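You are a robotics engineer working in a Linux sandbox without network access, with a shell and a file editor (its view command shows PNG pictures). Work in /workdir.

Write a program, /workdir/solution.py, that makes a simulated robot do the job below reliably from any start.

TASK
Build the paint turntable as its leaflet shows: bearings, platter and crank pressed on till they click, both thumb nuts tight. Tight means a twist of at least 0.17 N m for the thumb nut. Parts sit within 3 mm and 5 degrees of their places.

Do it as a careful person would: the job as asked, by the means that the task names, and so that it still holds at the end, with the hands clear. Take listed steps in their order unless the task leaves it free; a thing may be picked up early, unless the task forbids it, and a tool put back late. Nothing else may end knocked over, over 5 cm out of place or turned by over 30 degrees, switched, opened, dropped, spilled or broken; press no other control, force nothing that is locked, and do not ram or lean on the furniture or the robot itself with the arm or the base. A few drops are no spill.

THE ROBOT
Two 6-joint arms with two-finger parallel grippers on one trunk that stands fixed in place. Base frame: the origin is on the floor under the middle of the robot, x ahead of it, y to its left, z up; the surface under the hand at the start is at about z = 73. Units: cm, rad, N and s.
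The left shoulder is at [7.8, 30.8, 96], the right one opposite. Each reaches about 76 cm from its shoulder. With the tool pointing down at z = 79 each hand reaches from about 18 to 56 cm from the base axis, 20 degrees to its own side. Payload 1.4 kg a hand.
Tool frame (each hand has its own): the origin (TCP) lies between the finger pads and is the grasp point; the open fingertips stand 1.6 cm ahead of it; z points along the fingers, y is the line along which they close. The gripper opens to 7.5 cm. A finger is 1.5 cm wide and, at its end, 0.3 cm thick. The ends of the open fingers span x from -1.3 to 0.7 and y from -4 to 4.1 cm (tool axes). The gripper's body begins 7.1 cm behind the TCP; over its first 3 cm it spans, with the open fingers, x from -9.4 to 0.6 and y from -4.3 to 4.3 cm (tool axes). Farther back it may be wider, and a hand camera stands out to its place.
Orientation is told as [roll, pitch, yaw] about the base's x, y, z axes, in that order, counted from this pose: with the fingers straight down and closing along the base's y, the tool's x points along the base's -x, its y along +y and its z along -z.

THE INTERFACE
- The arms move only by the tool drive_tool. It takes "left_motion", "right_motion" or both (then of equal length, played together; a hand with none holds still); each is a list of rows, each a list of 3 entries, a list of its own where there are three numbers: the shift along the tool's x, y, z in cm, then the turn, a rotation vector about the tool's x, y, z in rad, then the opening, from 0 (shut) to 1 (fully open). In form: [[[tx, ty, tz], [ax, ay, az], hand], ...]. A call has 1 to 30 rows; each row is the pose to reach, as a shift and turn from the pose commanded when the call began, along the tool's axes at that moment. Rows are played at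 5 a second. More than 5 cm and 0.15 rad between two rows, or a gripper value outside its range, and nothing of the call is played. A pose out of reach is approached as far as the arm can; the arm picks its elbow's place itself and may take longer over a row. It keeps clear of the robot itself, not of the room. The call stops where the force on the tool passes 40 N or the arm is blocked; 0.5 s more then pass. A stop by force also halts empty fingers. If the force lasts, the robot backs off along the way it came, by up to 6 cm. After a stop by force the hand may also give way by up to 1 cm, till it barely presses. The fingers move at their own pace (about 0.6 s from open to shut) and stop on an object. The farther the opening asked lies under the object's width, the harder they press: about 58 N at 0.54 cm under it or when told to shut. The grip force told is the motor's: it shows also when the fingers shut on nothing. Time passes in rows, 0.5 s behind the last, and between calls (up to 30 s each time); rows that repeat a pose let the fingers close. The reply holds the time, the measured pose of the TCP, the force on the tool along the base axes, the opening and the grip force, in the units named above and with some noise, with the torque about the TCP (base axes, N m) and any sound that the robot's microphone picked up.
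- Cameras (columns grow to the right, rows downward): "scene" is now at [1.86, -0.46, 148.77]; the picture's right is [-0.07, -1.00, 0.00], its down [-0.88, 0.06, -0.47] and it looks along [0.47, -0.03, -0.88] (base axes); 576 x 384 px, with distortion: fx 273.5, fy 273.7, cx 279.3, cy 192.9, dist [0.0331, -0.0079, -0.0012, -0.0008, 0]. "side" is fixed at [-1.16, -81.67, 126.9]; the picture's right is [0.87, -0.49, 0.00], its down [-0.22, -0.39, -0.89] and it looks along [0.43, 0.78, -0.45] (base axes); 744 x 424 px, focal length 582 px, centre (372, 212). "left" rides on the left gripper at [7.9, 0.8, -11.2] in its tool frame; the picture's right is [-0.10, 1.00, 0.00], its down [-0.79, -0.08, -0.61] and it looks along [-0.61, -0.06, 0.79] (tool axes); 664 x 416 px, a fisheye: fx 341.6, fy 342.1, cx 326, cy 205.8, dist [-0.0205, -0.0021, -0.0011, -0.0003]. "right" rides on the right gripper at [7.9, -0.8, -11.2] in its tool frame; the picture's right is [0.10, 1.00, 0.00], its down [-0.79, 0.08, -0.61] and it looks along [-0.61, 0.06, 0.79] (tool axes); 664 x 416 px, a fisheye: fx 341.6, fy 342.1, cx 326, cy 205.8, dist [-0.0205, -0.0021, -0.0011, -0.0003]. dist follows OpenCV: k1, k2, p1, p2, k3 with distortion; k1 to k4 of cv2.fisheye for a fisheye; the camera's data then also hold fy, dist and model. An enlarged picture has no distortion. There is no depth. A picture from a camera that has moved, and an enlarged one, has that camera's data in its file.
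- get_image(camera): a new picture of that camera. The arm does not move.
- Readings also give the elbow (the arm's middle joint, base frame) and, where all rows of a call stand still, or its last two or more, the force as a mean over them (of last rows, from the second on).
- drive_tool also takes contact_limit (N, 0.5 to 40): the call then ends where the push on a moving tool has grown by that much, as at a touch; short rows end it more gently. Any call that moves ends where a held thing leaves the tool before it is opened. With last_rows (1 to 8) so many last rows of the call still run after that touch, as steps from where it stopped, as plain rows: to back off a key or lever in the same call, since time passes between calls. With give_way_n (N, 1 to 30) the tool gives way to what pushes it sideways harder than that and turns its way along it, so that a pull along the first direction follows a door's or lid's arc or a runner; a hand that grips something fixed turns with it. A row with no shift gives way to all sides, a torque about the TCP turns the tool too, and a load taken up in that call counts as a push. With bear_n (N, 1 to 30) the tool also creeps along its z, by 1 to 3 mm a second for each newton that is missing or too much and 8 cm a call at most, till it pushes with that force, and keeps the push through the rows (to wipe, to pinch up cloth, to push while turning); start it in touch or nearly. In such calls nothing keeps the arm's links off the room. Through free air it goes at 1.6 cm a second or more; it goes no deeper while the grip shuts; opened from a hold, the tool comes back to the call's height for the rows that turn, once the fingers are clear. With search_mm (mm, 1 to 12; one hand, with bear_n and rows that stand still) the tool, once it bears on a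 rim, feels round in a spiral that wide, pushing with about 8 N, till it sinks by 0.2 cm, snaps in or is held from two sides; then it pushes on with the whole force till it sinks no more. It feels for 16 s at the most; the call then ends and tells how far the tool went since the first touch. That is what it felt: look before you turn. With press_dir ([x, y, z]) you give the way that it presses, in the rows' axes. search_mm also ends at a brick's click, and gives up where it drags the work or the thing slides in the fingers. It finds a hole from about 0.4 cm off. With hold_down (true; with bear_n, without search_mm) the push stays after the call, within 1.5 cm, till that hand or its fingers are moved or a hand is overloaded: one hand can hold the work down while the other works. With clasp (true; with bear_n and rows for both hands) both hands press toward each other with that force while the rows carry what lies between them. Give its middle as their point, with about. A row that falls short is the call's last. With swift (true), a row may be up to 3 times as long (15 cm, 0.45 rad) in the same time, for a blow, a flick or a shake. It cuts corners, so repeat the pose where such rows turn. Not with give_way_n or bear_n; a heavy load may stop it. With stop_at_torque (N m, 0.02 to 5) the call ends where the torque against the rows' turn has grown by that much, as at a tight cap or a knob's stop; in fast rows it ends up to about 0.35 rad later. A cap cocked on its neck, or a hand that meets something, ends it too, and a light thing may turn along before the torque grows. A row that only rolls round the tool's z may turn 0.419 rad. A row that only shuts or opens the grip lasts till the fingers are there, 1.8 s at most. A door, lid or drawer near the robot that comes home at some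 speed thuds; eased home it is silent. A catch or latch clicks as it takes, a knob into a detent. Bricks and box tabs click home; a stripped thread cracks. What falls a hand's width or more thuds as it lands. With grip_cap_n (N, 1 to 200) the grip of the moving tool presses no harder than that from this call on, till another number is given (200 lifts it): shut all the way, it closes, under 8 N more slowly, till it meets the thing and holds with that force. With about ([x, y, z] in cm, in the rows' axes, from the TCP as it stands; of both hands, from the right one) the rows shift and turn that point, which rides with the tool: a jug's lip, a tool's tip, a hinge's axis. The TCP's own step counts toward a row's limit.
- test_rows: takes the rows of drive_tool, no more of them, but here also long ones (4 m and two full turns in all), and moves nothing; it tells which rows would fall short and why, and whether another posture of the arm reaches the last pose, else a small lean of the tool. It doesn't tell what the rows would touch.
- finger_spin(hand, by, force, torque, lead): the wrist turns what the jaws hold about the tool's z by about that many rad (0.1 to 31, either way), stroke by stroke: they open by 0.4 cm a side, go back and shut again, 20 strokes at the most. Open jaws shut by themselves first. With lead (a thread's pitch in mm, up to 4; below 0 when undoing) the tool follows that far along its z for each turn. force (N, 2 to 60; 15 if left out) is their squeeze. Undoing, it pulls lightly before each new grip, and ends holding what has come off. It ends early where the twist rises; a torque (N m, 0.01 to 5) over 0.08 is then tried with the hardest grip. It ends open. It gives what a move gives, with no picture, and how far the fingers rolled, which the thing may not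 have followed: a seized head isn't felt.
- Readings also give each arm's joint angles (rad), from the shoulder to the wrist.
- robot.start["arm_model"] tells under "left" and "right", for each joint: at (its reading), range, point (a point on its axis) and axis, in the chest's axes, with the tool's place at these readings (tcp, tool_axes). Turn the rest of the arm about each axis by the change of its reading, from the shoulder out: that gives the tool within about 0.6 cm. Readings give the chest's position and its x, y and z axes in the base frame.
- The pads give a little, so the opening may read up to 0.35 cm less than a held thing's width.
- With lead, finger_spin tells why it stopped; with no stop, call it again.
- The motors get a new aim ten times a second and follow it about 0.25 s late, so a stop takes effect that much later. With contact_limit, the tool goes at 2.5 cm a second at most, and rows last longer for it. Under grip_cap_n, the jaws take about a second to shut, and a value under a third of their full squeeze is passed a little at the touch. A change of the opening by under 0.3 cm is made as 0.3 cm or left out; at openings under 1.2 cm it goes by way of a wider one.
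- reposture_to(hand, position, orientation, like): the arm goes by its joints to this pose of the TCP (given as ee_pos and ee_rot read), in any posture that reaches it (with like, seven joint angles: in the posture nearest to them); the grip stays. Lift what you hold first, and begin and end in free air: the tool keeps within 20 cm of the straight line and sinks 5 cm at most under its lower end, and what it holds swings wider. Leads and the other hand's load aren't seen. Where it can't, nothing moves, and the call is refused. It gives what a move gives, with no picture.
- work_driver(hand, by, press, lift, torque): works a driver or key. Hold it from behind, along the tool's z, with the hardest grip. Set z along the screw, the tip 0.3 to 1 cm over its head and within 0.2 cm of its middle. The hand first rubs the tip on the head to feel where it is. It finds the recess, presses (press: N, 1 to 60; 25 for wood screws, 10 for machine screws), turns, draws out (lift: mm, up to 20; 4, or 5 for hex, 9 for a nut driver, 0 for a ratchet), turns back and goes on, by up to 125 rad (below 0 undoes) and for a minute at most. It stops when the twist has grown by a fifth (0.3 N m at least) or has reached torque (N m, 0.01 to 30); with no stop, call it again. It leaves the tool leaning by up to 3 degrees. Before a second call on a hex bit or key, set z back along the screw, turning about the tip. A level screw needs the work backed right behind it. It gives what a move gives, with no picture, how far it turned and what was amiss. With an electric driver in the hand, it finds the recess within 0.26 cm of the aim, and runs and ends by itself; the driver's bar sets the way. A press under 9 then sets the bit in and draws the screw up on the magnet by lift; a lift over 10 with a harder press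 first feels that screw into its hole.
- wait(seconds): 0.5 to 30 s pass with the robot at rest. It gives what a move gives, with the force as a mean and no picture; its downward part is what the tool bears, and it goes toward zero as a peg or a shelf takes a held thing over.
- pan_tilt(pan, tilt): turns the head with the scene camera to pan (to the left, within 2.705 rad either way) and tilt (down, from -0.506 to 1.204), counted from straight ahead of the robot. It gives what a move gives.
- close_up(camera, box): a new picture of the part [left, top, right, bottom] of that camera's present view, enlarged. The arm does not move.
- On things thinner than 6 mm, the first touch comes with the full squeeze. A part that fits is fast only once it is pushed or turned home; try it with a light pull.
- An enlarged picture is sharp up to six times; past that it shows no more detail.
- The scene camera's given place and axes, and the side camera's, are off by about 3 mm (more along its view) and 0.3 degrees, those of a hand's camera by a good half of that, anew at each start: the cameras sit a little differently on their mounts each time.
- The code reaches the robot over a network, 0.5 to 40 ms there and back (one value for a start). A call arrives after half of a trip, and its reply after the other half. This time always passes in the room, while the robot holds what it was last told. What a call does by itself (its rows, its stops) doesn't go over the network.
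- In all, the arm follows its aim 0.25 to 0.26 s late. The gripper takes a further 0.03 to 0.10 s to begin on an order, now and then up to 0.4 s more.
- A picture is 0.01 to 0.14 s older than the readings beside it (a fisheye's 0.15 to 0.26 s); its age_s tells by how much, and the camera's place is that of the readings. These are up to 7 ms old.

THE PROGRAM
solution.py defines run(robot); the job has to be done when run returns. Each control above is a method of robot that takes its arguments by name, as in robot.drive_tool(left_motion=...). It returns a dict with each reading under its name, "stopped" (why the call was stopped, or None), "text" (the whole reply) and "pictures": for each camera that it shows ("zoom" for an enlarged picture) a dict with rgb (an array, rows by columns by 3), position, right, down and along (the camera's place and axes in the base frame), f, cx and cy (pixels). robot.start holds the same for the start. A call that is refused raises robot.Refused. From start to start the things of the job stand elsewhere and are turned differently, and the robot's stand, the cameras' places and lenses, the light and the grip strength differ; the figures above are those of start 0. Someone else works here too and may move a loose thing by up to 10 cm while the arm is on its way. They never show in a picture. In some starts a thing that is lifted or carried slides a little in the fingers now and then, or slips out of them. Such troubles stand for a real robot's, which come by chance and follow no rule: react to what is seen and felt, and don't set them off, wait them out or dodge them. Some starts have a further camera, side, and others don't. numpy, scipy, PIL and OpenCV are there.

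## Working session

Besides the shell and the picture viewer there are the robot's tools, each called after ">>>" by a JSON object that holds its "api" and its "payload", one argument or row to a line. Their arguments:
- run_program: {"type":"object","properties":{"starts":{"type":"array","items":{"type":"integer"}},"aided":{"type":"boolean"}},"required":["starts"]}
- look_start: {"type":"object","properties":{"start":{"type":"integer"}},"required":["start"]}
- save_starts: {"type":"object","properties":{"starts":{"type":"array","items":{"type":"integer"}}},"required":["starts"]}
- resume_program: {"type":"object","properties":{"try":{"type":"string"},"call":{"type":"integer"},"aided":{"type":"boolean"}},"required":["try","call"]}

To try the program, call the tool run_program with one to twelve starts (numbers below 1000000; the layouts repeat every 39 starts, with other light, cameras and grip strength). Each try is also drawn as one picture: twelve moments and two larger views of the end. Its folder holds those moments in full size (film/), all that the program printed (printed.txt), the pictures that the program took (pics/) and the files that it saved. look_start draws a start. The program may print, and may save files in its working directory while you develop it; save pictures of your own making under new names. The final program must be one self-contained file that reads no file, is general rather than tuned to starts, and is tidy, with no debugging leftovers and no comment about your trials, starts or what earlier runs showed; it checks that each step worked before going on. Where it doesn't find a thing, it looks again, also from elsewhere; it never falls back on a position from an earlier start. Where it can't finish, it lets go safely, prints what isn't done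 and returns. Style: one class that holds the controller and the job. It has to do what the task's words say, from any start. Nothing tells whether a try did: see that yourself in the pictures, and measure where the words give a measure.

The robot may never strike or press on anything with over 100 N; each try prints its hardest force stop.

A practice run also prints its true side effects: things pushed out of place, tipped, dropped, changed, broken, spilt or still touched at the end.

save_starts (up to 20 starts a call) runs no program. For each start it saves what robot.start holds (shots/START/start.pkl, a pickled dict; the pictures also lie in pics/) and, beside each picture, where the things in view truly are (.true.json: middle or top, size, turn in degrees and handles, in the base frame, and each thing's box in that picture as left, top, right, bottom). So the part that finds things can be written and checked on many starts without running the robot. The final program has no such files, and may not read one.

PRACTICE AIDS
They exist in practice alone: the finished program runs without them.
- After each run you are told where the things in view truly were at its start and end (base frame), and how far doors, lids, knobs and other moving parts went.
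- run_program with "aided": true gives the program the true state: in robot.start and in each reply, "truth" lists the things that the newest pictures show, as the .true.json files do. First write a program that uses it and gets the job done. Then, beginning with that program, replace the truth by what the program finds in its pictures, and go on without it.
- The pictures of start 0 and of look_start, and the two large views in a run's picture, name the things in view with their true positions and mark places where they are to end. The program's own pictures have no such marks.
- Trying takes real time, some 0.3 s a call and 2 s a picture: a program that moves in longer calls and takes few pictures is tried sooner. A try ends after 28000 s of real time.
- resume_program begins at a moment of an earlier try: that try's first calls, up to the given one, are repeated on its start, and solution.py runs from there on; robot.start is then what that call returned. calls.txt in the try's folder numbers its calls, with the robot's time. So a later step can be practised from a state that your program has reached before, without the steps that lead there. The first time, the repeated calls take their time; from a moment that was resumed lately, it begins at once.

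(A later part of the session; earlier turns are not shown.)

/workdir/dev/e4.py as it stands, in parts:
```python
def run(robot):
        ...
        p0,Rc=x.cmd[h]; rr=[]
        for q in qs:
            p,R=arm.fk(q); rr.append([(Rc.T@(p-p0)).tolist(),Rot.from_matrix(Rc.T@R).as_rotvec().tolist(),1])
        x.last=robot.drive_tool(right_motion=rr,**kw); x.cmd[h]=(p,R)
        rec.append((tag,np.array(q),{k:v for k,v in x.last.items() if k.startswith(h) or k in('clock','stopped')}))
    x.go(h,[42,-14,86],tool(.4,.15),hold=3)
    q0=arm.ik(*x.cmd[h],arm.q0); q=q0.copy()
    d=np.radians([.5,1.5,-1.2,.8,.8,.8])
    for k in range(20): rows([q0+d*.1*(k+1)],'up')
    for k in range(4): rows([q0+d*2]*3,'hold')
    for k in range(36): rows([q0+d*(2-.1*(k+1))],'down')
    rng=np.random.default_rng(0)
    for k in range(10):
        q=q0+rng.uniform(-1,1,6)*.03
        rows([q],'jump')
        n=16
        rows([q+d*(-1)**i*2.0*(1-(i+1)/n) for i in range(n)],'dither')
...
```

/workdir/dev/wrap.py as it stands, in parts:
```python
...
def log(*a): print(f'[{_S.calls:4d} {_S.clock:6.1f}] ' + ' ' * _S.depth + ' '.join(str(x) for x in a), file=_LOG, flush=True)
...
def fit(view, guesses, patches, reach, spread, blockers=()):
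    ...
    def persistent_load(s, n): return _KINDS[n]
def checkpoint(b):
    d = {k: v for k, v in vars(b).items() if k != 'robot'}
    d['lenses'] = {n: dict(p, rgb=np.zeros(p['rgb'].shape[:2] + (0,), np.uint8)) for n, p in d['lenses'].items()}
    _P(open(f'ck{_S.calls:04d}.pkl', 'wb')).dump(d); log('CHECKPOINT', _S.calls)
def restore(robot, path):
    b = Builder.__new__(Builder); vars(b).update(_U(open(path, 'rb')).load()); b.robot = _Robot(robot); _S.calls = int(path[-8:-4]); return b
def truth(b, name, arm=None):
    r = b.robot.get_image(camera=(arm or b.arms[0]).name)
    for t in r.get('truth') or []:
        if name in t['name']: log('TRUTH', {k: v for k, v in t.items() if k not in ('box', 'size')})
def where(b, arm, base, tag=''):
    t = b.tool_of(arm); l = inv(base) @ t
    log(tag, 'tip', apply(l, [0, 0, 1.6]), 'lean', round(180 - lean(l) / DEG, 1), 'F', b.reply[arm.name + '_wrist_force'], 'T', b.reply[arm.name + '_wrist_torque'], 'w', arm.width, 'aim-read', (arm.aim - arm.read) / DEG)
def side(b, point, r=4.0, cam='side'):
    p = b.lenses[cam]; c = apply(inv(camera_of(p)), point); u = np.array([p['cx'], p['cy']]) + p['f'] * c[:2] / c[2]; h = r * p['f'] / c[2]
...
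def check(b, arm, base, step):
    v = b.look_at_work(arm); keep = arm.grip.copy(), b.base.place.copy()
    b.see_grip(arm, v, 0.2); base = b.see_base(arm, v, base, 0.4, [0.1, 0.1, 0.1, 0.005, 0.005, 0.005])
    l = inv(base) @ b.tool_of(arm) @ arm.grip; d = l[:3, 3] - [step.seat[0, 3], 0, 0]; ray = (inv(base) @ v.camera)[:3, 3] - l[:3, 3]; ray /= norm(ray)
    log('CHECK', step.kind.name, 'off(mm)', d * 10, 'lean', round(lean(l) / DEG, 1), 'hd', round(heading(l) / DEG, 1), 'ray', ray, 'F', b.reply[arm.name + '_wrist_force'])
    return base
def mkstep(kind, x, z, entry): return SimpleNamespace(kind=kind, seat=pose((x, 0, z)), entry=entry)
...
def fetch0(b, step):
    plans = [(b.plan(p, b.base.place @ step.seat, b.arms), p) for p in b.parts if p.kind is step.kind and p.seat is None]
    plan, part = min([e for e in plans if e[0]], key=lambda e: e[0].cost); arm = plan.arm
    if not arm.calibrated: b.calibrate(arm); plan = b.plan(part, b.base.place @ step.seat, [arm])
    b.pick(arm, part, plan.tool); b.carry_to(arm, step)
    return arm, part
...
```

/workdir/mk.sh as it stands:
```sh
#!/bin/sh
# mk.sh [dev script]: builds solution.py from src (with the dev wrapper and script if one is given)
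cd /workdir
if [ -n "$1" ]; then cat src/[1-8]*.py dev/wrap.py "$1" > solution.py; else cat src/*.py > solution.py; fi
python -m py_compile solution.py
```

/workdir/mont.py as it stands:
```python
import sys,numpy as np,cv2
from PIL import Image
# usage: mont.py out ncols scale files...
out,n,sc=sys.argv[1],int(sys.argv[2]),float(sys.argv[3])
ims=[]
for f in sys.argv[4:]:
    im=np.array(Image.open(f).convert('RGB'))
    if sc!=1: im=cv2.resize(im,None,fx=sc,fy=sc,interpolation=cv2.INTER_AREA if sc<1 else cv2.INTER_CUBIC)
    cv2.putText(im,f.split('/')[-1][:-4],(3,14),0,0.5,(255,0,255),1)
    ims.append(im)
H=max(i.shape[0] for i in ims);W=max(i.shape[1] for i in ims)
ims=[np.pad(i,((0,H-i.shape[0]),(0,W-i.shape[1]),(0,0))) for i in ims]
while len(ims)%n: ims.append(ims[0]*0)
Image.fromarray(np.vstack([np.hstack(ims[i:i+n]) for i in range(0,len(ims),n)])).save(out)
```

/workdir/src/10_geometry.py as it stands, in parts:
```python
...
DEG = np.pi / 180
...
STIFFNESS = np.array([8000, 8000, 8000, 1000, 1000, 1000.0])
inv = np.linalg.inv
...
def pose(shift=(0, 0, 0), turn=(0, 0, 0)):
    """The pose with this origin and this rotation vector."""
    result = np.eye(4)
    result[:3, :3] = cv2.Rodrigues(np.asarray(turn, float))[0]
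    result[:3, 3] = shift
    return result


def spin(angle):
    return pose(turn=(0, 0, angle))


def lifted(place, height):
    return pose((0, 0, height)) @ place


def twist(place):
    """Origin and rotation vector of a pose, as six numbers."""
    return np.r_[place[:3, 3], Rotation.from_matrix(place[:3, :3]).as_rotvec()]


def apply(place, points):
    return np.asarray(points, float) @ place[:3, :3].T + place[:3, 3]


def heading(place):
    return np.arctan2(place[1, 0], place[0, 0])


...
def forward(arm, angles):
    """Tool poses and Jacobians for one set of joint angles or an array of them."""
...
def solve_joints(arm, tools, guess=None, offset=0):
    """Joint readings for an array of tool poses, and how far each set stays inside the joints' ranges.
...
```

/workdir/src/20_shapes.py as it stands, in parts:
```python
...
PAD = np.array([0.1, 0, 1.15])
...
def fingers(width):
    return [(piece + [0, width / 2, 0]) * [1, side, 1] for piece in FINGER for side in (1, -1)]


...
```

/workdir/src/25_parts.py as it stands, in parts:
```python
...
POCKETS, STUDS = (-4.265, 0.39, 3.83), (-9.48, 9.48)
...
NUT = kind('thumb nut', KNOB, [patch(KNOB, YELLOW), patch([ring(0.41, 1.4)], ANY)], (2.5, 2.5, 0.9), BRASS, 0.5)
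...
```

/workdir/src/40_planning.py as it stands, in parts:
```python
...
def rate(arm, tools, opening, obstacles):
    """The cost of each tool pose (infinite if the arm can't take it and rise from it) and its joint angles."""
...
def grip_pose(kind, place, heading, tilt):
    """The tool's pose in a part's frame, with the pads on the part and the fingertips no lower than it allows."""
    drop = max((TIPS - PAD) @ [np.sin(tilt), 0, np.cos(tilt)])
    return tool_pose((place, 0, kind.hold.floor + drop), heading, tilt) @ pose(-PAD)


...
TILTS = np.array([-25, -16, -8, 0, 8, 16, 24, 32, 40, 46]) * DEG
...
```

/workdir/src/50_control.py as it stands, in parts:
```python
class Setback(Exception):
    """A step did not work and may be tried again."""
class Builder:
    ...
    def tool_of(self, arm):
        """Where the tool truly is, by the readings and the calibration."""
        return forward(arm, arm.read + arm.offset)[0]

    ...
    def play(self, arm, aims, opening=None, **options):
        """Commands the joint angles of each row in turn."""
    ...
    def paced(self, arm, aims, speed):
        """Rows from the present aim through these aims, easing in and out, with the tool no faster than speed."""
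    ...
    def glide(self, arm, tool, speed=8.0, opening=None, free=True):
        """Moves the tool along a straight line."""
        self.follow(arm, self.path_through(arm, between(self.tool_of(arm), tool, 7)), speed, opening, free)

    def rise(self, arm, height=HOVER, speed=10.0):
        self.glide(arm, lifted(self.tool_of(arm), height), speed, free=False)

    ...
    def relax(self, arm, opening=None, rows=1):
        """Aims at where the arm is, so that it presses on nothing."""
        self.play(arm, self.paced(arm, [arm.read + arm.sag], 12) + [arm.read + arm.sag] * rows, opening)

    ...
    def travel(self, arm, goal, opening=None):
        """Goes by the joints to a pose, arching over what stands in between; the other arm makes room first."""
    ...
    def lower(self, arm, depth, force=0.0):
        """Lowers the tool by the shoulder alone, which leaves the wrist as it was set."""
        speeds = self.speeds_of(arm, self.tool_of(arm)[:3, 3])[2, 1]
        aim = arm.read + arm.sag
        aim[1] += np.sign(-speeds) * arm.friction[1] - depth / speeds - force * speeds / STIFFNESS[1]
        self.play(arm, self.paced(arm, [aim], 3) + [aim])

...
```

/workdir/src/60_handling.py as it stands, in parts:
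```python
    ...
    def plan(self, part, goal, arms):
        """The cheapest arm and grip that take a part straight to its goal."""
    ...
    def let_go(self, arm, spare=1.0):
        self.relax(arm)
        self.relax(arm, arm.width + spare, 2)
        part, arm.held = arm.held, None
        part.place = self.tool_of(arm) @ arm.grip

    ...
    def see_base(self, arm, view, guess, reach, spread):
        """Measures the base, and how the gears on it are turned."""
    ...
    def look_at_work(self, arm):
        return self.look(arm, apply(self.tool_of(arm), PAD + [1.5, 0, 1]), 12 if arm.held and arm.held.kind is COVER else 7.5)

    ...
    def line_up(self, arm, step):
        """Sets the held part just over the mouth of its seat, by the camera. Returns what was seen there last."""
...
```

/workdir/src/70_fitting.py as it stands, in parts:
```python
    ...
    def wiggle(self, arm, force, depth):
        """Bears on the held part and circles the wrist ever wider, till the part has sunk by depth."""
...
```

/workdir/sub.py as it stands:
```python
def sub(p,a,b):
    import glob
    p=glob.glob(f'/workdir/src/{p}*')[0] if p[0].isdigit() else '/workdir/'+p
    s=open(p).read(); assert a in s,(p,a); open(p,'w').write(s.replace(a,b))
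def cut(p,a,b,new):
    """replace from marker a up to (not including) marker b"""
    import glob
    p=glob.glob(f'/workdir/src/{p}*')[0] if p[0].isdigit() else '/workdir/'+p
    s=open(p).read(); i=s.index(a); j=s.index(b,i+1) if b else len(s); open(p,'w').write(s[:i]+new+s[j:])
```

View /workdir/runs/031_start12/film.png

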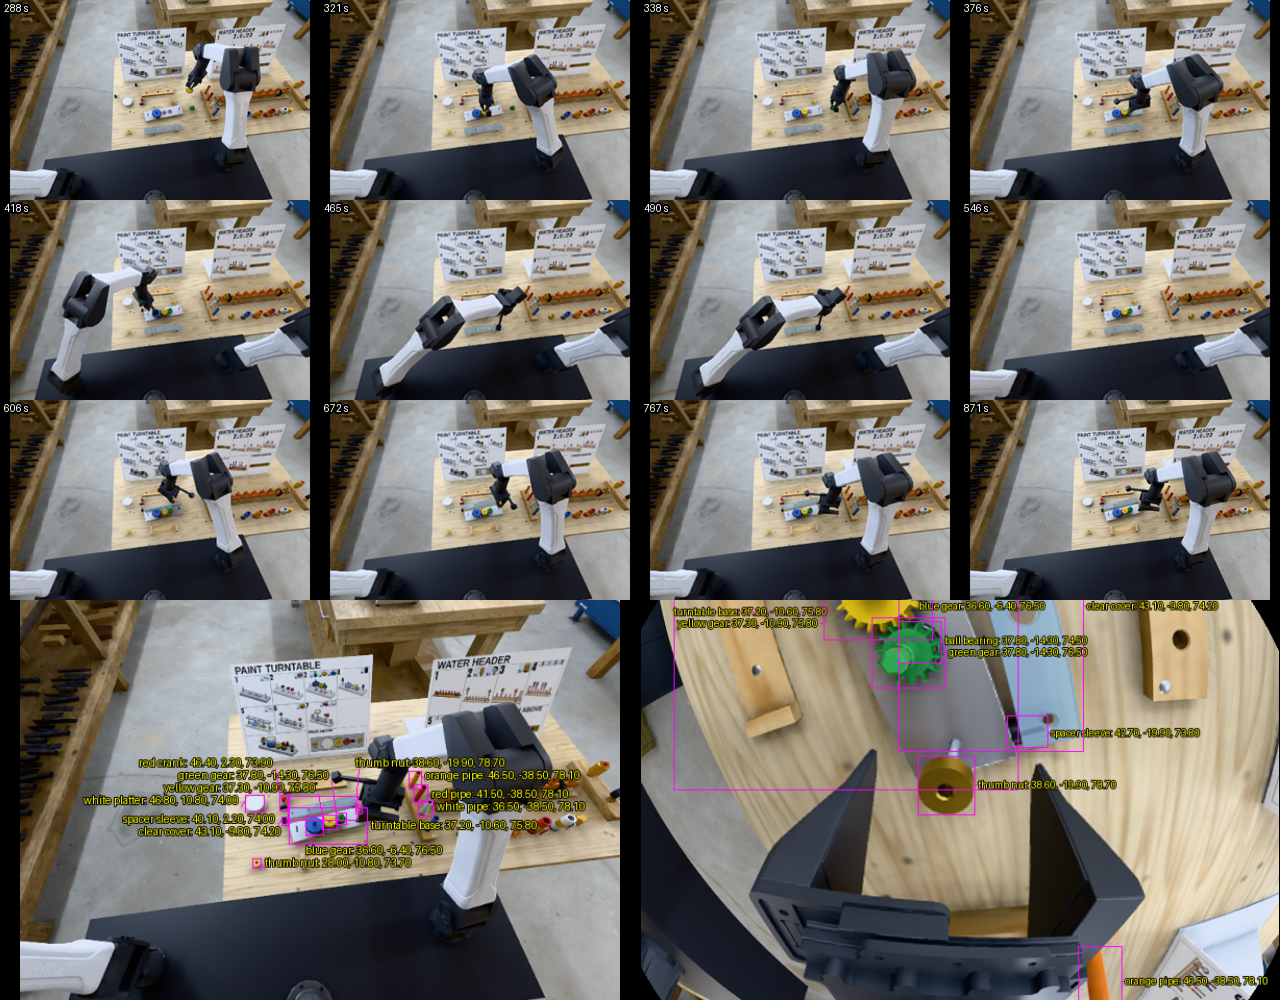

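```bash
cd /workdir; awk '{n=substr($0,2,4)+0; if(n>=543&&n<=606) print}' runs/031_start12/log.txt | grep -v "n 0 d" | sed 's/  */ /g' | cut -c1-175 | grep -v "fit pic5[6-9]"
```

```text
[ 543 617.8] travel(right, [0.31 0.48 1.85 0.74 1.55 0.12]) tcp [ 37.21 -18.99 82.27] w 2.27 F [1.0, 1.2, 1.6] q [ 17.87 28.46 105.51 42.49 88.27 6.47] miss [-0. 0.98 -0.21 -0
[ 543 617.8] CHECKPOINT 543
[ 543 617.8] line_up(right, thumb nut)
[ 545 618.8] fit pic545 score 0.66 n 114 d(mm) [ 0.18 -0.01 -0.24] (deg) [-0.35 -0.36 0.04] at [ 37.08 -19. 80.17] lean 0.7
[ 545 618.8] fit pic545 score 0.76 n 68 d(mm) [ 4.69 -0.32 -1.35] (deg) [-0.07 0.13 -0.21] at [ 36.17 -10.13 74.47] lean 0.1
[ 545 618.8] observe(right, True) w 2.27 F [-0.4, 1.4, 0.9] part [ 8.91 -0.03 5.72] lean 0.7 hd 50.1
[ 546 620.4] glide(right, [ 37.44 -19.51 80.65], 4) tcp [ 37.17 -19.4 81.26] w 2.27 F [1.9, 2.2, 7.6] err(mm) [-2.65 1.13 6.08] deg [-0.7 0.85 -0.21]
[ 554 628.1] nudge(right, [ 0.13 -0.01 2.06], [ 37.16 -19.56 78.24], None, 9) w 2.27 F [1.5, 1.0, 2.2] pulses 8 d(mm) [ 3.38 2.16 10.66] brk [1.82 1.69 1.35]
[ 556 629.1] fit pic556 score 0.62 n 113 d(mm) [ 0.02 0.06 -0.04] (deg) [ 0.06 -0.06 0.02] at [ 37.51 -19.34 79.31] lean 0.8
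[ 556 629.1] fit pic556 score 0.75 n 65 d(mm) [-0.3 0.48 -0.05] (deg) [-0.02 0.01 0.09] at [ 36.22 -10.09 74.46] lean 0.2
[ 556 629.1] observe(right, False) w 2.27 F [-0.2, 1.6, 2.3] part [9.32 0.3 4.87] lean 0.7 hd 50.2
[ 557 630.8] glide(right, [ 37.51 -19.48 80.65], 4) tcp [ 37.39 -19.39 81.22] w 2.27 F [0.9, 1.0, 8.9] err(mm) [-1.15 0.91 5.7 ] deg [-0.5 0.13 -0.1 ]
[ 562 635.6] nudge(right, [ 0.12 -0.01 2.06], [ 37.22 -19.53 78.24], None, 9) w 2.27 F [-0.4, 0.1, 0.5] pulses 5 d(mm) [ 5.71 1.87 10.91] brk [1.71 1.81 1.35]
[ 564 636.7] observe(right, False) w 2.27 F [-0.8, 1.1, -1.1] part [9.35 0.61 4.9 ] lean 1.3 hd 50.2
[ 565 638.4] glide(right, [ 37.49 -19.48 80.64], 4) tcp [ 37.85 -19.33 81.21] w 2.27 F [0.4, 0.3, 8.6] err(mm) [3.61 1.5 5.7 ] deg [-0.3 -1.2 0.33]
[ 566 639.5] nudge(right, [ 0.12 -0.01 2.06], [ 37.21 -19.52 78.22], None, 9) w 2.27 F [-1.7, 0.1, 1.7] pulses 1 d(mm) [ 5.37 1.65 10.33] brk [1.71 1.81 1.35]
[ 568 640.5] observe(right, False) w 2.27 F [-2.1, -0.5, 1.5] part [9.35 0.58 4.85] lean 1.1 hd 49.7
[ 569 642.2] glide(right, [ 37.47 -19.48 80.63], 4) tcp [ 37.54 -19.48 81.13] w 2.27 F [-2.6, -0.4, 9.5] err(mm) [0.73 0.09 5.02] deg [-0.16 -0.49 -0.06]
[ 577 649.8] nudge(right, [ 0.12 -0.01 2.06], [ 37.18 -19.53 78.21], None, 9) w 2.27 F [-1.4, 0.1, 2.5] pulses 8 d(mm) [ 5.15 1.68 10.39] brk [2.01 1.81 1.35]
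[ 579 650.9] observe(right, False) w 2.27 F [-1.3, 0.7, 2.3] part [9.39 0.5 4.84] lean 1.1 hd 49.7
[ 580 652.5] glide(right, [ 37.5 -19.45 80.63], 4) tcp [ 37.72 -19.38 81.11] w 2.27 F [-4.7, -0.8, 10.0] err(mm) [2.2 0.67 4.82] deg [-0.23 -0.89 0.39]
[ 580 652.5] nudge(right, [ 0.12 -0.01 2.06], [ 37.21 -19.5 78.22], None, 9) w 2.27 F [-4.7, -0.8, 10.0] pulses 0 d(mm) [4.32 1.38 8.31] brk [2.01 1.81 1.35]
[ 582 653.6] observe(right, False) w 2.27 F [-3.8, -1.0, 9.0] part [9.36 0.54 4.67] lean 1.0 hd 49.2
[ 583 655.0] glide(right, [ 37.41 -19.48 80.59], 4) tcp [ 36.52 -19.57 80.22] w 2.27 F [-0.6, -0.3, 4.7] err(mm) [-8.88 -0.92 -3.68] deg [-0.52 2.6 0.09]
[ 591 662.7] nudge(right, [ 0.12 -0.01 2.06], [ 37.12 -19.52 78.18], None, 9) w 2.27 F [-1.2, -0.2, 4.1] pulses 8 d(mm) [-7.16 -0.79 0.46] brk [2.01 1.81 1.35]
[ 593 663.7] observe(right, False) w 2.27 F [-2.2, 0.0, 4.0] part [ 9.43 -0.77 3.88] lean 2.0 hd 49.0
[ 594 665.5] glide(right, [ 37.5 -19.5 80.56], 4) tcp [ 37.41 -19.42 80.39] w 2.27 F [-2.9, -1.0, -1.3] err(mm) [-0.94 0.73 -1.68] deg [-0.64 0.04 0.02]
[ 595 666.7] nudge(right, [ 0.11 -0.01 2.01], [ 37.18 -19.56 78.2 ], None, 9) w 2.27 F [-2.4, -1.0, 2.1] pulses 1 d(mm) [0.38 0.3 0.91] brk [2. 1.81 1.35]
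[ 597 667.7] observe(right, False) w 2.27 F [-3.3, -0.3, 1.3] part [9.5 0.08 3.91] lean 0.5 hd 48.9
[ 598 669.0] glide(right, [ 37.47 -19.42 80.53], 4) tcp [ 37.17 -19.48 79.8 ] w 2.27 F [-6.5, -1.1, 2.3] err(mm) [-3.04 -0.53 -7.33] deg [-0.13 1.17 0.31]
[ 606 676.6] nudge(right, [ 0.11 -0.01 1.99], [ 37.14 -19.49 78.19], None, 9) w 2.27 F [-3.3, -0.5, 1.4] pulses 8 d(mm) [-1.25 -0.65 -3.79] brk [2.04 1.81 1.35]
[ 606 676.6] CHECKPOINT 606
```

```bash
cd /workdir && R=runs/031_start12; python mont.py pics/m.png 3 0.6 $R/v531.jpg $R/v545.jpg $R/v582.jpg $R/v593.jpg $R/v609.jpg $R/v617.jpg $R/s610.jpg $R/s618.jpg $R/s621.jpg
```

```text
(no output)
```

View /workdir/pics/m.png

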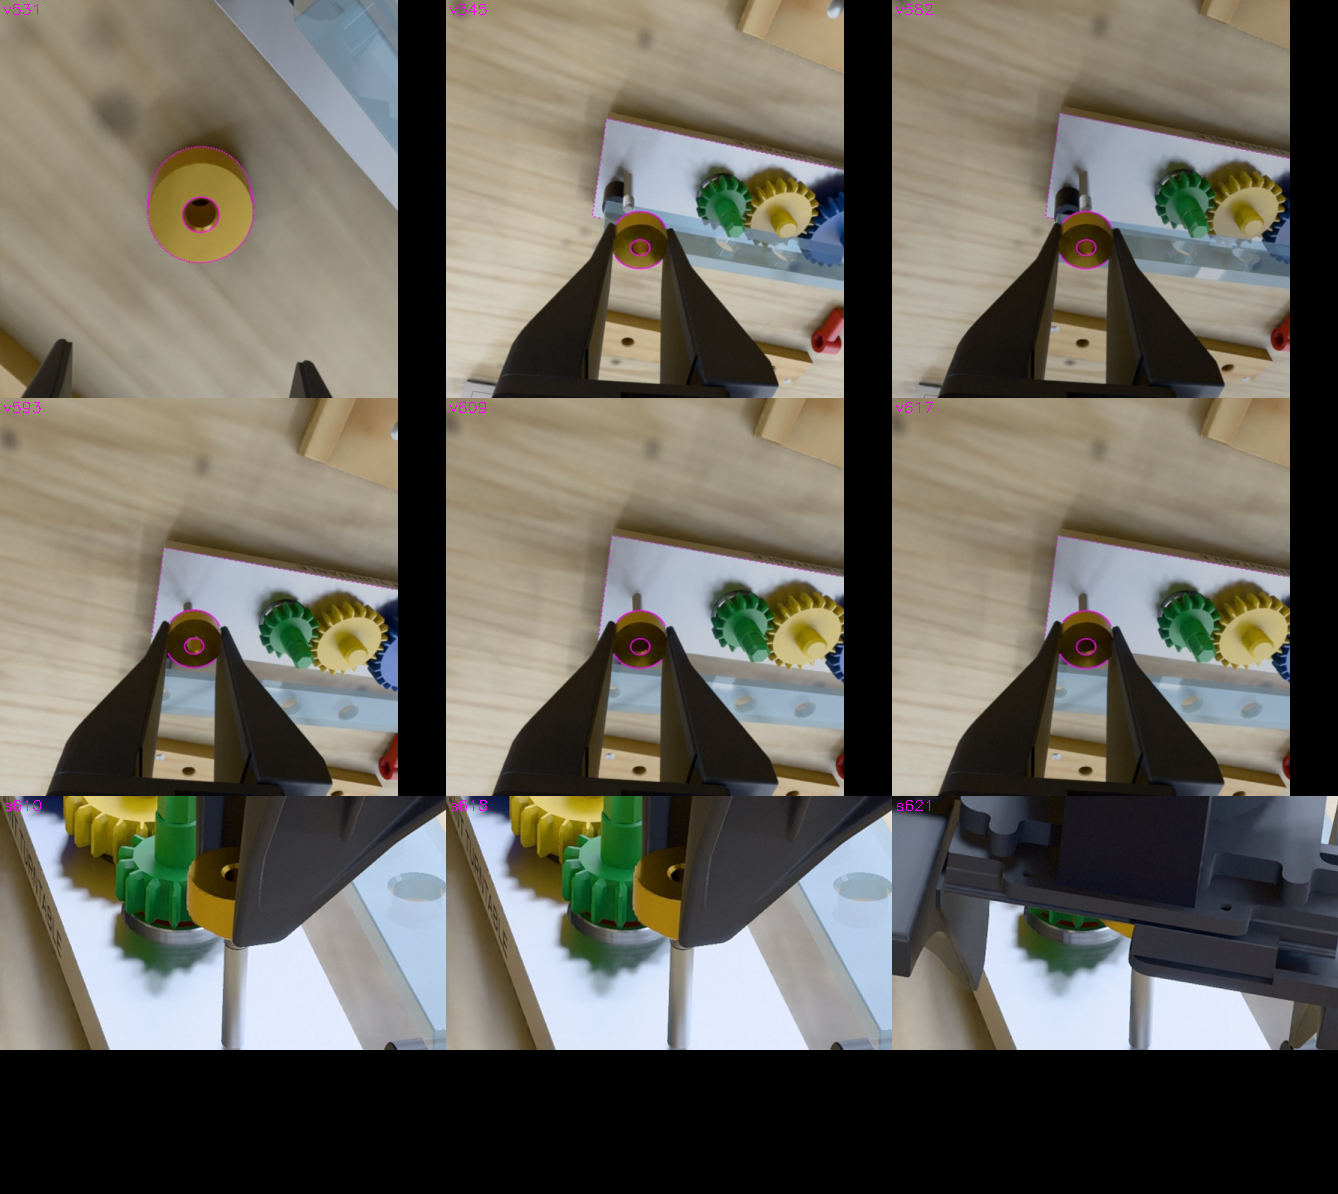

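```bash
cd /workdir && cat > src/75_nuts.py <<'E'

    # ------------------------------------------------------------ the thumb nuts

    def plan_strokes(self, part, arms):
        """The arm and the grips, in clockwise order, with which a nut is turned best."""
        obstacles, best = self.obstacles([part]), None
        for arm in arms:
            for tilt in TILTS[2:]:
                holds = np.array([grip_pose(NUT, 0, -k * 7.5 * DEG, tilt) for k in range(48)])
                costs, angles = rate(arm, self.base.place @ part.seat @ holds, NUT.hold.width + 1.4, obstacles)
                for count in (17, 13, 9, 7, 5):
                    runs = (np.arange(48)[:, None] + np.arange(count)) % 48
                    totals = costs[runs].max(1) + 60 / count + (tilt / 0.25) ** 2 + 2 * np.abs(angles[runs, 5].mean(1))
                    totals[np.abs(np.diff(angles[runs], axis=1)).max((1, 2)) > 0.4] = np.inf
                    k = totals.argmin()
                    if totals[k] < (best.cost if best else np.inf):
                        best = SimpleNamespace(arm=arm, cost=totals[k], holds=holds[runs[k]], angles=angles[runs[k]])
        return best

    def stroke(self, arm, path, opening, force=0.0, **options):
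        """Shuts or opens the fingers and then turns the hand along a path while it bears down with a force."""
        tools, jacobians = forward(arm, path + arm.offset)
        way = np.sign(np.gradient(path, axis=0)) * (np.ptp(path, axis=0) > 0.15 * DEG)
        aims = path + arm.sag + way * arm.friction - force * jacobians[:, 2] / STIFFNESS
        self.play(arm, [arm.aim] + self.paced(arm, aims, 14), opening, **options)

    def see_nut(self, arm, part):
        """Measures the base and how high a nut sits on its stud."""
        view = self.look_at_work(arm)
        base = self.see_base(arm, view, self.base.place, 0.8, [0.3, 0.3, 0.2, 0.01, 0.01, 0.03])
        match = fit(view, [base @ part.seat], NUT.patches, 0.5, [0.03, 0.03, 0.4, 0.03, 0.03, 0.01],
                    [(self.tool_of(arm), fingers(arm.width))])
        if match.score < 0.3:
            raise Setback('the thumb nut is not on its stud')
        part.seat = pose((part.seat[0, 3], 0, (inv(base) @ match.place)[2, 3]))
        return base
E
cat > dev/x4.py <<'E'
def run(robot):
    b = restore(robot, '/workdir/runs/030_start12/ck0338.pkl')
    step = mkstep(NUT, STUDS[1], 2.8, 3.85)
    arm, part = fetch0(b, step)
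    base, local = b.line_up(arm, step)
    b.lower(arm, local[2, 3] - step.entry + 0.1, 1.0); base = check(b, arm, base, step)
    b.wiggle(arm, 3, 0.3); base = check(b, arm, base, step)
    b.let_go(arm); part.seat = step.seat; plan = b.plan_strokes(part, [arm]); log('plan', plan.cost, len(plan.holds), plan.angles[[0, -1]] / DEG)
    part.seat = pose((STUDS[1], 0, 3.35)); b.rise(arm, 3)
    b.travel(arm, solve_joints(arm, lifted(b.base.place @ step.seat @ plan.holds[0], 3), plan.angles[0], arm.offset)[0][0], 3.8)
    base = b.see_nut(arm, part); log('nut z', part.seat[2, 3])
    b.glide(arm, base @ step.seat @ plan.holds[0], 4)
    base = b.see_nut(arm, part); log('nut z', part.seat[2, 3])
    for k in range(24):
        path = solve_joints(arm, base @ step.seat @ plan.holds, plan.angles, arm.offset)[0]
        b.stroke(arm, path, 0, 2, grip_cap_n=8)
        where(b, arm, base, f'turned {k}')
        b.stroke(arm, path[::-1], 3.8)
        base = b.see_nut(arm, part); log('nut z', round(part.seat[2, 3], 3), 'base', base[:3, 3], round(heading(base) / DEG, 1), 'pad', apply(inv(base) @ b.tool_of(arm), PAD))
E
./mk.sh dev/x4.py
```

```text
(no output)
```

>>> {"api": "resume_program", "payload": {
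  "try": "runs/030_start12",
  "call": 338
}}

```text
start 12: the program ran to its end; ended at 727 s after 155 calls; force stops 0; side effects: none; picture: runs/032_start12/film.png
truly, at the start (base frame, cm): turntable base middle [36.6, -10.3, 75.8], turned -84.0 degrees; blue gear middle [52.0, -9.0, 76.0], turned -90.0 degrees; yellow gear middle [47.4, -27.5, 74.7], turned -9.0 degrees; green gear middle [37.5, -27.9, 75.3], turned 158.0 degrees; spacer sleeve middle [51.9, 18.3, 74.0], turned 34.0 degrees; spacer sleeve middle [59.4, 4.9, 74.0], turned -28.0 degrees; clear cover middle [26.9, -8.5, 74.6], turned -89.0 degrees; ball bearing middle [33.9, 11.6, 73.4], turned 151.0 degrees; ball bearing middle [21.7, 7.3, 73.4], turned -113.0 degrees; ball bearing middle [21.2, -2.5, 73.4], turned -124.0 degrees; thumb nut middle [28.0, 10.8, 73.7], turned 15.0 degrees; thumb nut middle [43.5, -17.4, 73.7], turned 87.0 degrees; white platter middle [46.8, 10.8, 74.0], turned 134.0 degrees; red crank middle [46.1, 2.3, 73.9], turned -174.0 degrees; blue pipe middle [31.5, -38.5, 78.1], turned 90.0 degrees; white pipe middle [36.5, -38.5, 78.1], turned 90.0 degrees
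truly, at the end (base frame, cm): turntable base middle [37.1, -10.4, 75.8], turned -82.0 degrees; blue gear middle [36.5, -6.2, 76.5], turned -79.0 degrees; yellow gear middle [37.1, -10.7, 75.8], turned 32.0 degrees; green gear middle [37.6, -14.2, 76.5], turned 105.0 degrees; spacer sleeve middle [51.9, 18.3, 74.0], turned 34.0 degrees; spacer sleeve middle [59.4, 4.9, 74.0], turned -28.0 degrees; clear cover middle [26.9, -8.5, 74.6], turned -89.0 degrees; ball bearing middle [37.1, -10.8, 74.5], turned -64.0 degrees; ball bearing middle [37.6, -14.2, 74.5], turned -132.0 degrees; thumb nut middle [28.0, 10.8, 73.7], turned 15.0 degrees; thumb nut middle [38.4, -19.7, 78.1], turned 149.0 degrees; white platter middle [46.8, 10.8, 74.0], turned 134.0 degrees; red crank middle [46.1, 2.3, 73.9], turned -174.0 degrees; white pipe middle [36.5, -38.5, 78.1], turned 90.0 degrees; red pipe middle [41.5, -38.5, 78.1], turned 90.0 degrees; blue pipe middle [31.5, -38.5, 78.1], turned 90.0 degrees
```

```bash
cd /workdir && grep -v "glide(\|nudge(\|fit pic\|stroke(\|see_nut\|travel" runs/032_start12/log.txt | sed 's/  */ /g' | cut -c1-190 | sed 's/lean [0-9.]* F/F/' | head -80
```

```text
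[ 338 0.0] plan(thumb nut, [ 37.1 -19.16 77.4 ], [right,left]) -> right c0.4 [ 0. 315.02 0. ] 
[ 338 0.0] plan(thumb nut, [ 37.1 -19.16 77.4 ], [right,left]) -> right c0.6 [ 0. 330.02 0. ] 
[ 338 0.0] pick(right, thumb nut, [ 43.43 -16.95 75.05])
[ 352 394.1] =pick tcp [ 43.02 -17.14 80.37] w 2.27 F [-0.9, 0.5, -4.3]
[ 352 394.1] carry_to(right, thumb nut)
[ 353 396.6] line_up(right, thumb nut)
[ 355 397.6] observe(right, True) w 2.27 F [0.6, -0.3, 2.0] part [9.58 0.02 6.07] lean 1.1 hd 129.6
[ 360 402.8] observe(right, False) w 2.27 F [-1.1, -0.6, -0.9] part [9.35 0.19 4.19] lean 0.7 hd 129.7
[ 364 406.0] observe(right, False) w 2.27 F [-0.2, -0.3, -0.9] part [9.46 0.21 4.18] lean 0.6 hd 129.7
[ 365 407.8] lower(right, 0.43, 1.00) w 2.27 F [-3.2, -1.2, 1.2] part [ 9.55 -0.09 3.66] lean 0.8 hd 129.7
[ 367 408.8] CHECK thumb nut off(mm) [ 0.17 -0.27 36.96] lean 0.8 hd 129.7 ray [ 0.03 -0.52 0.86] F [-3.9, -0.6, 1.2]
[ 367 408.8] wiggle(right, 3, 0.30)
[ 368 411.4] wiggle 1.1 sunk 0.1072567006829388 [ 37.31 -19.47 80.06] [-1.1, 0.4, 1.5]
[ 369 413.8] wiggle 1.5 sunk 0.20499235944035377 [ 37.25 -19.43 79.96] [-2.4, -1.1, 3.3]
[ 370 416.1] wiggle 1.9 sunk 0.22758517122777278 [ 37.29 -19.45 79.94] [0.1, -0.1, 1.6]
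[ 371 418.4] wiggle 2.3 sunk 0.24749762946046872 [ 37.25 -19.39 79.92] [-1.3, 0.2, 2.0]
[ 372 420.7] wiggle 2.8 sunk 0.2778420702397142 [ 37.27 -19.41 79.89] [-0.8, 0.0, 0.7]
[ 374 421.8] CHECK thumb nut off(mm) [-0.33 0.1 34.14] lean 0.7 hd 129.9 ray [ 0.03 -0.52 0.85] F [-0.2, 0.2, 2.4]
[ 374 421.8] let_go(right)
[ 376 424.1] plan_strokes(thumb nut, [right])
[ 376 424.1] plan 3.6234467810526167 17 [[ 24.94 28.06 113.99 34.74 89.05 -54.75]
 [ 11.99 28.59 113.11 35.08 89.05 52.29]]
[ 380 430.2] nut z 3.4242134340329784
[ 383 433.5] nut z 3.484347923075447
[ 384 439.4] turned 0 tip [9.71 0.03 3.24] F [3.9, 1.7, 0.8] T [-0.04, -0.07, 0.07] w 2.35 aim-read [-0.26 -1.36 1.01 -1.1 -0. 2.15]
[ 388 446.1] nut z 3.44 base [36.12 -9.8 74.58] -83.4 pad [9.6 0.15 3.65]
[ 389 452.0] turned 1 tip [ 9.74 -0.05 3.08] F [5.2, 1.3, -0.1] T [0.03, 0.06, 0.09] w 2.35 aim-read [-0.19 -1.29 0.45 -0.45 0.04 2.15]
[ 393 458.6] nut z 3.41 base [36.15 -9.82 74.55] -83.5 pad [9.47 0.2 3.75]
[ 394 464.5] turned 2 tip [9.79 0.07 3.14] F [4.7, 0.7, 0.6] T [0.09, -0.08, 0.08] w 2.38 aim-read [-0.16 -1.28 0.66 -0.57 -0.13 1.84]
[ 397 470.2] nut z 3.369 base [36.15 -9.82 74.57] -83.2 pad [9.53 0.15 3.75]
[ 398 476.1] turned 3 tip [9.76 0.01 3.18] F [5.8, 1.7, 0.3] T [0.05, -0.02, 0.09] w 2.3 aim-read [-0.17 -1.16 0.57 -0.64 -0.03 1.9 ]
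[ 402 482.9] nut z 3.342 base [36.2 -9.82 74.61] -83.1 pad [9.5 0.15 3.8 ]
[ 403 488.7] turned 4 tip [ 9.72 -0.04 3.19] F [5.4, 1.2, -0.6] T [0.09, 0.07, 0.05] w 2.32 aim-read [-0.26 -1.18 0.61 -0.74 -0.02 2.17]
[ 407 495.5] nut z 3.308 base [36.18 -9.84 74.58] -83.0 pad [9.5 0.21 3.83]
[ 408 501.3] turned 5 tip [9.78 0.06 3.2 ] F [5.1, 0.2, -0.1] T [0.04, 0.14, 0.09] w 2.35 aim-read [-0.24 -1.03 0.47 -0.44 -0.22 2.02]
[ 411 507.2] nut z 3.265 base [36.19 -9.81 74.59] -82.9 pad [9.63 0.04 3.82]
[ 412 513.1] turned 6 tip [ 9.7 -0.09 3.22] F [4.2, 0.7, -0.7] T [0.07, 0.07, 0.09] w 2.3 aim-read [-0.29 -1.14 0.61 -0.88 0. 2.02]
[ 415 518.8] nut z 3.226 base [36.22 -9.85 74.63] -82.8 pad [9.48 0.14 3.82]
[ 416 524.6] turned 7 tip [9.75 0.02 3.21] F [6.0, 0.4, 0.0] T [0.05, 0.03, 0.07] w 2.32 aim-read [-0.11 -1.21 0.69 -0.75 0.11 2.08]
[ 419 530.4] nut z 3.2 base [36.2 -9.84 74.62] -82.7 pad [9.53 0.13 3.83]
[ 420 536.2] turned 8 tip [9.74 0.03 3.2 ] F [4.7, 0.9, -0.3] T [0.02, -0.07, 0.06] w 2.32 aim-read [-0.24 -1.24 0.74 -0.76 -0.06 2.2 ]
[ 423 542.1] nut z 3.151 base [36.26 -9.85 74.62] -82.6 pad [9.53 0.1 3.77]
[ 424 548.0] turned 9 tip [ 9.76 -0.01 3.21] F [5.1, 1.0, -0.2] T [0.05, 0.01, 0.11] w 2.32 aim-read [-0.17 -1.17 0.65 -0.8 -0.05 1.83]
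[ 428 554.8] nut z 3.123 base [36.26 -9.84 74.64] -82.5 pad [9.57 0.15 3.84]
[ 429 560.6] turned 10 tip [9.75 0.01 3.23] F [6.1, 1.7, 0.6] T [0.01, 0.06, 0.09] w 2.35 aim-read [-0.13 -0.99 0.41 -0.49 0.11 2.07]
[ 432 566.4] nut z 3.095 base [36.29 -9.88 74.62] -82.3 pad [9.47 0.08 3.78]
[ 433 572.2] turned 11 tip [9.78 0.02 3.18] F [4.8, 1.5, -0.1] T [0.03, 0.0, 0.09] w 2.3 aim-read [-0.06 -1.25 0.68 -0.69 0.17 2.33]
[ 437 579.0] nut z 3.056 base [36.31 -9.85 74.62] -82.2 pad [9.53 0.19 3.84]
[ 438 584.8] turned 12 tip [ 9.76 -0.03 3.21] F [5.3, 2.1, 0.2] T [-0.03, 0.1, 0.08] w 2.32 aim-read [-0.22 -1.14 0.62 -0.77 -0.08 2.12]
[ 442 591.6] nut z 3.017 base [36.33 -9.88 74.66] -82.0 pad [9.52 0.06 3.8 ]
[ 443 597.4] turned 13 tip [9.72 0.01 3.2 ] F [4.7, 1.6, -0.2] T [0.0, -0.07, 0.08] w 2.35 aim-read [-0.28 -1.05 0.46 -0.5 -0.09 2.04]
[ 446 603.1] nut z 2.992 base [36.37 -9.88 74.63] -81.9 pad [9.51 0.11 3.83]
[ 447 608.9] turned 14 tip [ 9.74 -0.02 3.22] F [5.3, -0.1, -0.3] T [0.08, 0.02, 0.06] w 2.3 aim-read [-0.18 -1.18 0.69 -0.82 0.06 2.27]
[ 451 615.7] nut z 2.966 base [36.38 -9.89 74.64] -81.8 pad [9.51 0.14 3.89]
[ 452 621.7] turned 15 tip [9.75 0.01 3.22] F [5.2, 0.9, 1.0] T [0.03, 0.0, 0.09] w 2.32 aim-read [-0.19 -1.1 0.58 -0.67 -0.03 2.02]
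[ 456 628.5] nut z 2.933 base [36.41 -9.9 74.65] -81.6 pad [9.55 0.17 3.84]
[ 457 634.3] turned 16 tip [ 9.73 -0.02 3.2 ] F [5.8, -0.3, 0.5] T [0.04, 0.04, 0.06] w 2.35 aim-read [-0.17 -1.01 0.37 -0.42 0.13 2.31]
[ 460 640.1] nut z 2.897 base [36.4 -9.9 74.64] -81.4 pad [9.59 0.08 3.8 ]
[ 461 646.1] turned 17 tip [ 9.71 -0.06 3.2 ] F [4.6, 1.2, 0.2] T [0.0, 0.05, 0.09] w 2.32 aim-read [-0.19 -1.09 0.47 -0.64 0.13 2.13]
[ 465 652.9] nut z 2.867 base [36.43 -9.9 74.65] -81.3 pad [9.56 0.08 3.85]
[ 466 658.7] turned 18 tip [ 9.68 -0.09 3.15] F [5.4, 2.4, 0.6] T [-0.03, 0.05, 0.14] w 2.35 aim-read [-0.38 -1.33 0.72 -0.88 -0.09 2.24]
[ 470 665.5] nut z 2.856 base [36.44 -9.91 74.65] -81.3 pad [9.55 0.09 3.83]
[ 471 671.5] turned 19 tip [ 9.68 -0.06 3.16] F [5.3, 1.9, 0.0] T [-0.06, 0.06, 0.15] w 2.35 aim-read [-0.38 -1.18 0.55 -0.61 -0.05 2.51]
[ 475 678.2] nut z 2.867 base [36.47 -9.92 74.66] -81.2 pad [9.56 0.1 3.81]
[ 476 684.0] turned 20 tip [ 9.73 -0.02 3.18] F [4.9, 2.3, 0.3] T [-0.08, 0.0, 0.09] w 2.35 aim-read [-0.31 -1.25 0.71 -0.72 -0.06 2.59]
[ 480 690.8] nut z 2.863 base [36.46 -9.91 74.66] -81.0 pad [9.55 0.11 3.85]
[ 481 696.8] turned 21 tip [ 9.7 -0.03 3.16] F [5.3, 0.8, 0.9] T [0.0, 0.02, 0.14] w 2.35 aim-read [-0.26 -1.08 0.4 -0.47 -0.02 1.74]
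[ 485 703.6] nut z 2.863 base [36.46 -9.92 74.67] -81.0 pad [9.54 0.06 3.82]
[ 486 709.4] turned 22 tip [ 9.68 -0.03 3.16] F [4.9, 1.8, 0.7] T [-0.07, 0.08, 0.18] w 2.35 aim-read [-0.37 -1.06 0.37 -0.35 -0.05 2.41]
[ 489 715.2] nut z 2.866 base [36.48 -9.93 74.69] -80.8 pad [9.54 0.01 3.85]
[ 490 721.0] turned 23 tip [9.72 0.04 3.21] F [6.7, 1.9, -0.1] T [0.01, 0.04, 0.14] w 2.35 aim-read [-0.35 -1.26 0.83 -0.78 -0.14 2.52]
[ 493 726.7] nut z 2.863 base [36.49 -9.92 74.68] -80.8 pad [9.63 0.19 3.84]
```

```bash
cd /workdir; python - <<'E'
from sub import *
s=open('/workdir/dev/x4.py').read()
s=s.replace("    for k in range(24):","    for k in range(20):").replace("        where(b, arm, base, f'turned {k}')\n","")
s+='''    checkpoint(b)
    for force, cap in ((0, 20), (0, 200), (12, 200)):
        fine = np.array([spin(-k * 1.5 * DEG) @ plan.holds[0] for k in range(26)])
        path = solve_joints(arm, base @ step.seat @ fine, plan.angles[0], arm.offset)[0]
        b.glide(arm, base @ step.seat @ fine[0], 4); b.relax(arm); b.play(arm, [arm.aim] * 3, 0, grip_cap_n=cap)
        log('force', force, 'cap', cap, 'grip', b.reply['right_grip_force']); t0 = b.tool_of(arm)
        path += arm.read - path[0]
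        for k in range(1, 13):
            aim = path[k] + arm.sag - force * forward(arm, path[k] + arm.offset)[1][2] / STIFFNESS * (1 + 5 / 12)
            b.play(arm, [aim] * 3)
            log(k * 1.5, 'turned', round(twist(b.tool_of(arm) @ inv(t0))[5] / DEG, 2), 'lag', (path[k] + arm.sag - arm.read) / DEG, 'T', b.reply['right_wrist_torque'], 'F', b.reply['right_wrist_force'])
        b.relax(arm); b.relax(arm, 3.8, 2)
        base = b.see_nut(arm, part); log('nut z', round(part.seat[2, 3], 3), 'base', base[:3, 3], round(heading(base) / DEG, 1))
'''
open('/workdir/dev/x4.py','w').write(s)
E
./mk.sh dev/x4.py
```

```text
(no output)
```

>>> {"api": "resume_program", "payload": {
  "try": "runs/030_start12",
  "call": 338
}}

```text
start 12: the program ran to its end; ended at 739 s after 193 calls; force stops 0; side effects: none; picture: runs/033_start12/film.png
truly, at the start (base frame, cm): turntable base middle [36.6, -10.3, 75.8], turned -84.0 degrees; blue gear middle [52.0, -9.0, 76.0], turned -90.0 degrees; yellow gear middle [47.4, -27.5, 74.7], turned -9.0 degrees; green gear middle [37.5, -27.9, 75.3], turned 158.0 degrees; spacer sleeve middle [51.9, 18.3, 74.0], turned 34.0 degrees; spacer sleeve middle [59.4, 4.9, 74.0], turned -28.0 degrees; clear cover middle [26.9, -8.5, 74.6], turned -89.0 degrees; ball bearing middle [33.9, 11.6, 73.4], turned 151.0 degrees; ball bearing middle [21.7, 7.3, 73.4], turned -113.0 degrees; ball bearing middle [21.2, -2.5, 73.4], turned -124.0 degrees; thumb nut middle [28.0, 10.8, 73.7], turned 15.0 degrees; thumb nut middle [43.5, -17.4, 73.7], turned 87.0 degrees; white platter middle [46.8, 10.8, 74.0], turned 134.0 degrees; red crank middle [46.1, 2.3, 73.9], turned -174.0 degrees; blue pipe middle [31.5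, -38.5, 78.1], turned 90.0 degrees; white pipe middle [36.5, -38.5, 78.1], turned 90.0 degrees
truly, at the end (base frame, cm): turntable base middle [36.4, -10.3, 75.8], turned -86.0 degrees; blue gear middle [36.1, -6.1, 76.5], turned -83.0 degrees; yellow gear middle [36.4, -10.7, 75.8], turned 27.0 degrees; green gear middle [36.7, -14.1, 76.5], turned 101.0 degrees; spacer sleeve middle [51.9, 18.3, 74.0], turned 34.0 degrees; spacer sleeve middle [59.4, 4.9, 74.0], turned -28.0 degrees; clear cover middle [26.9, -8.5, 74.6], turned -89.0 degrees; ball bearing middle [36.7, -14.1, 74.5], turned -136.0 degrees; thumb nut middle [28.0, 10.8, 73.7], turned 15.0 degrees; thumb nut middle [37.0, -19.7, 78.1], turned 132.0 degrees; white platter middle [46.8, 10.8, 74.0], turned 134.0 degrees; red crank middle [46.1, 2.3, 73.9], turned -174.0 degrees; white pipe middle [36.5, -38.5, 78.1], turned 90.0 degrees; red pipe middle [41.5, -38.5, 78.1], turned 90.0 degrees; blue pipe middle [31.5, -38.5, 78.1], turned 90.0 degrees; orange pipe middle [46.5, -38.5, 78.1], turned 90.0 degrees
```

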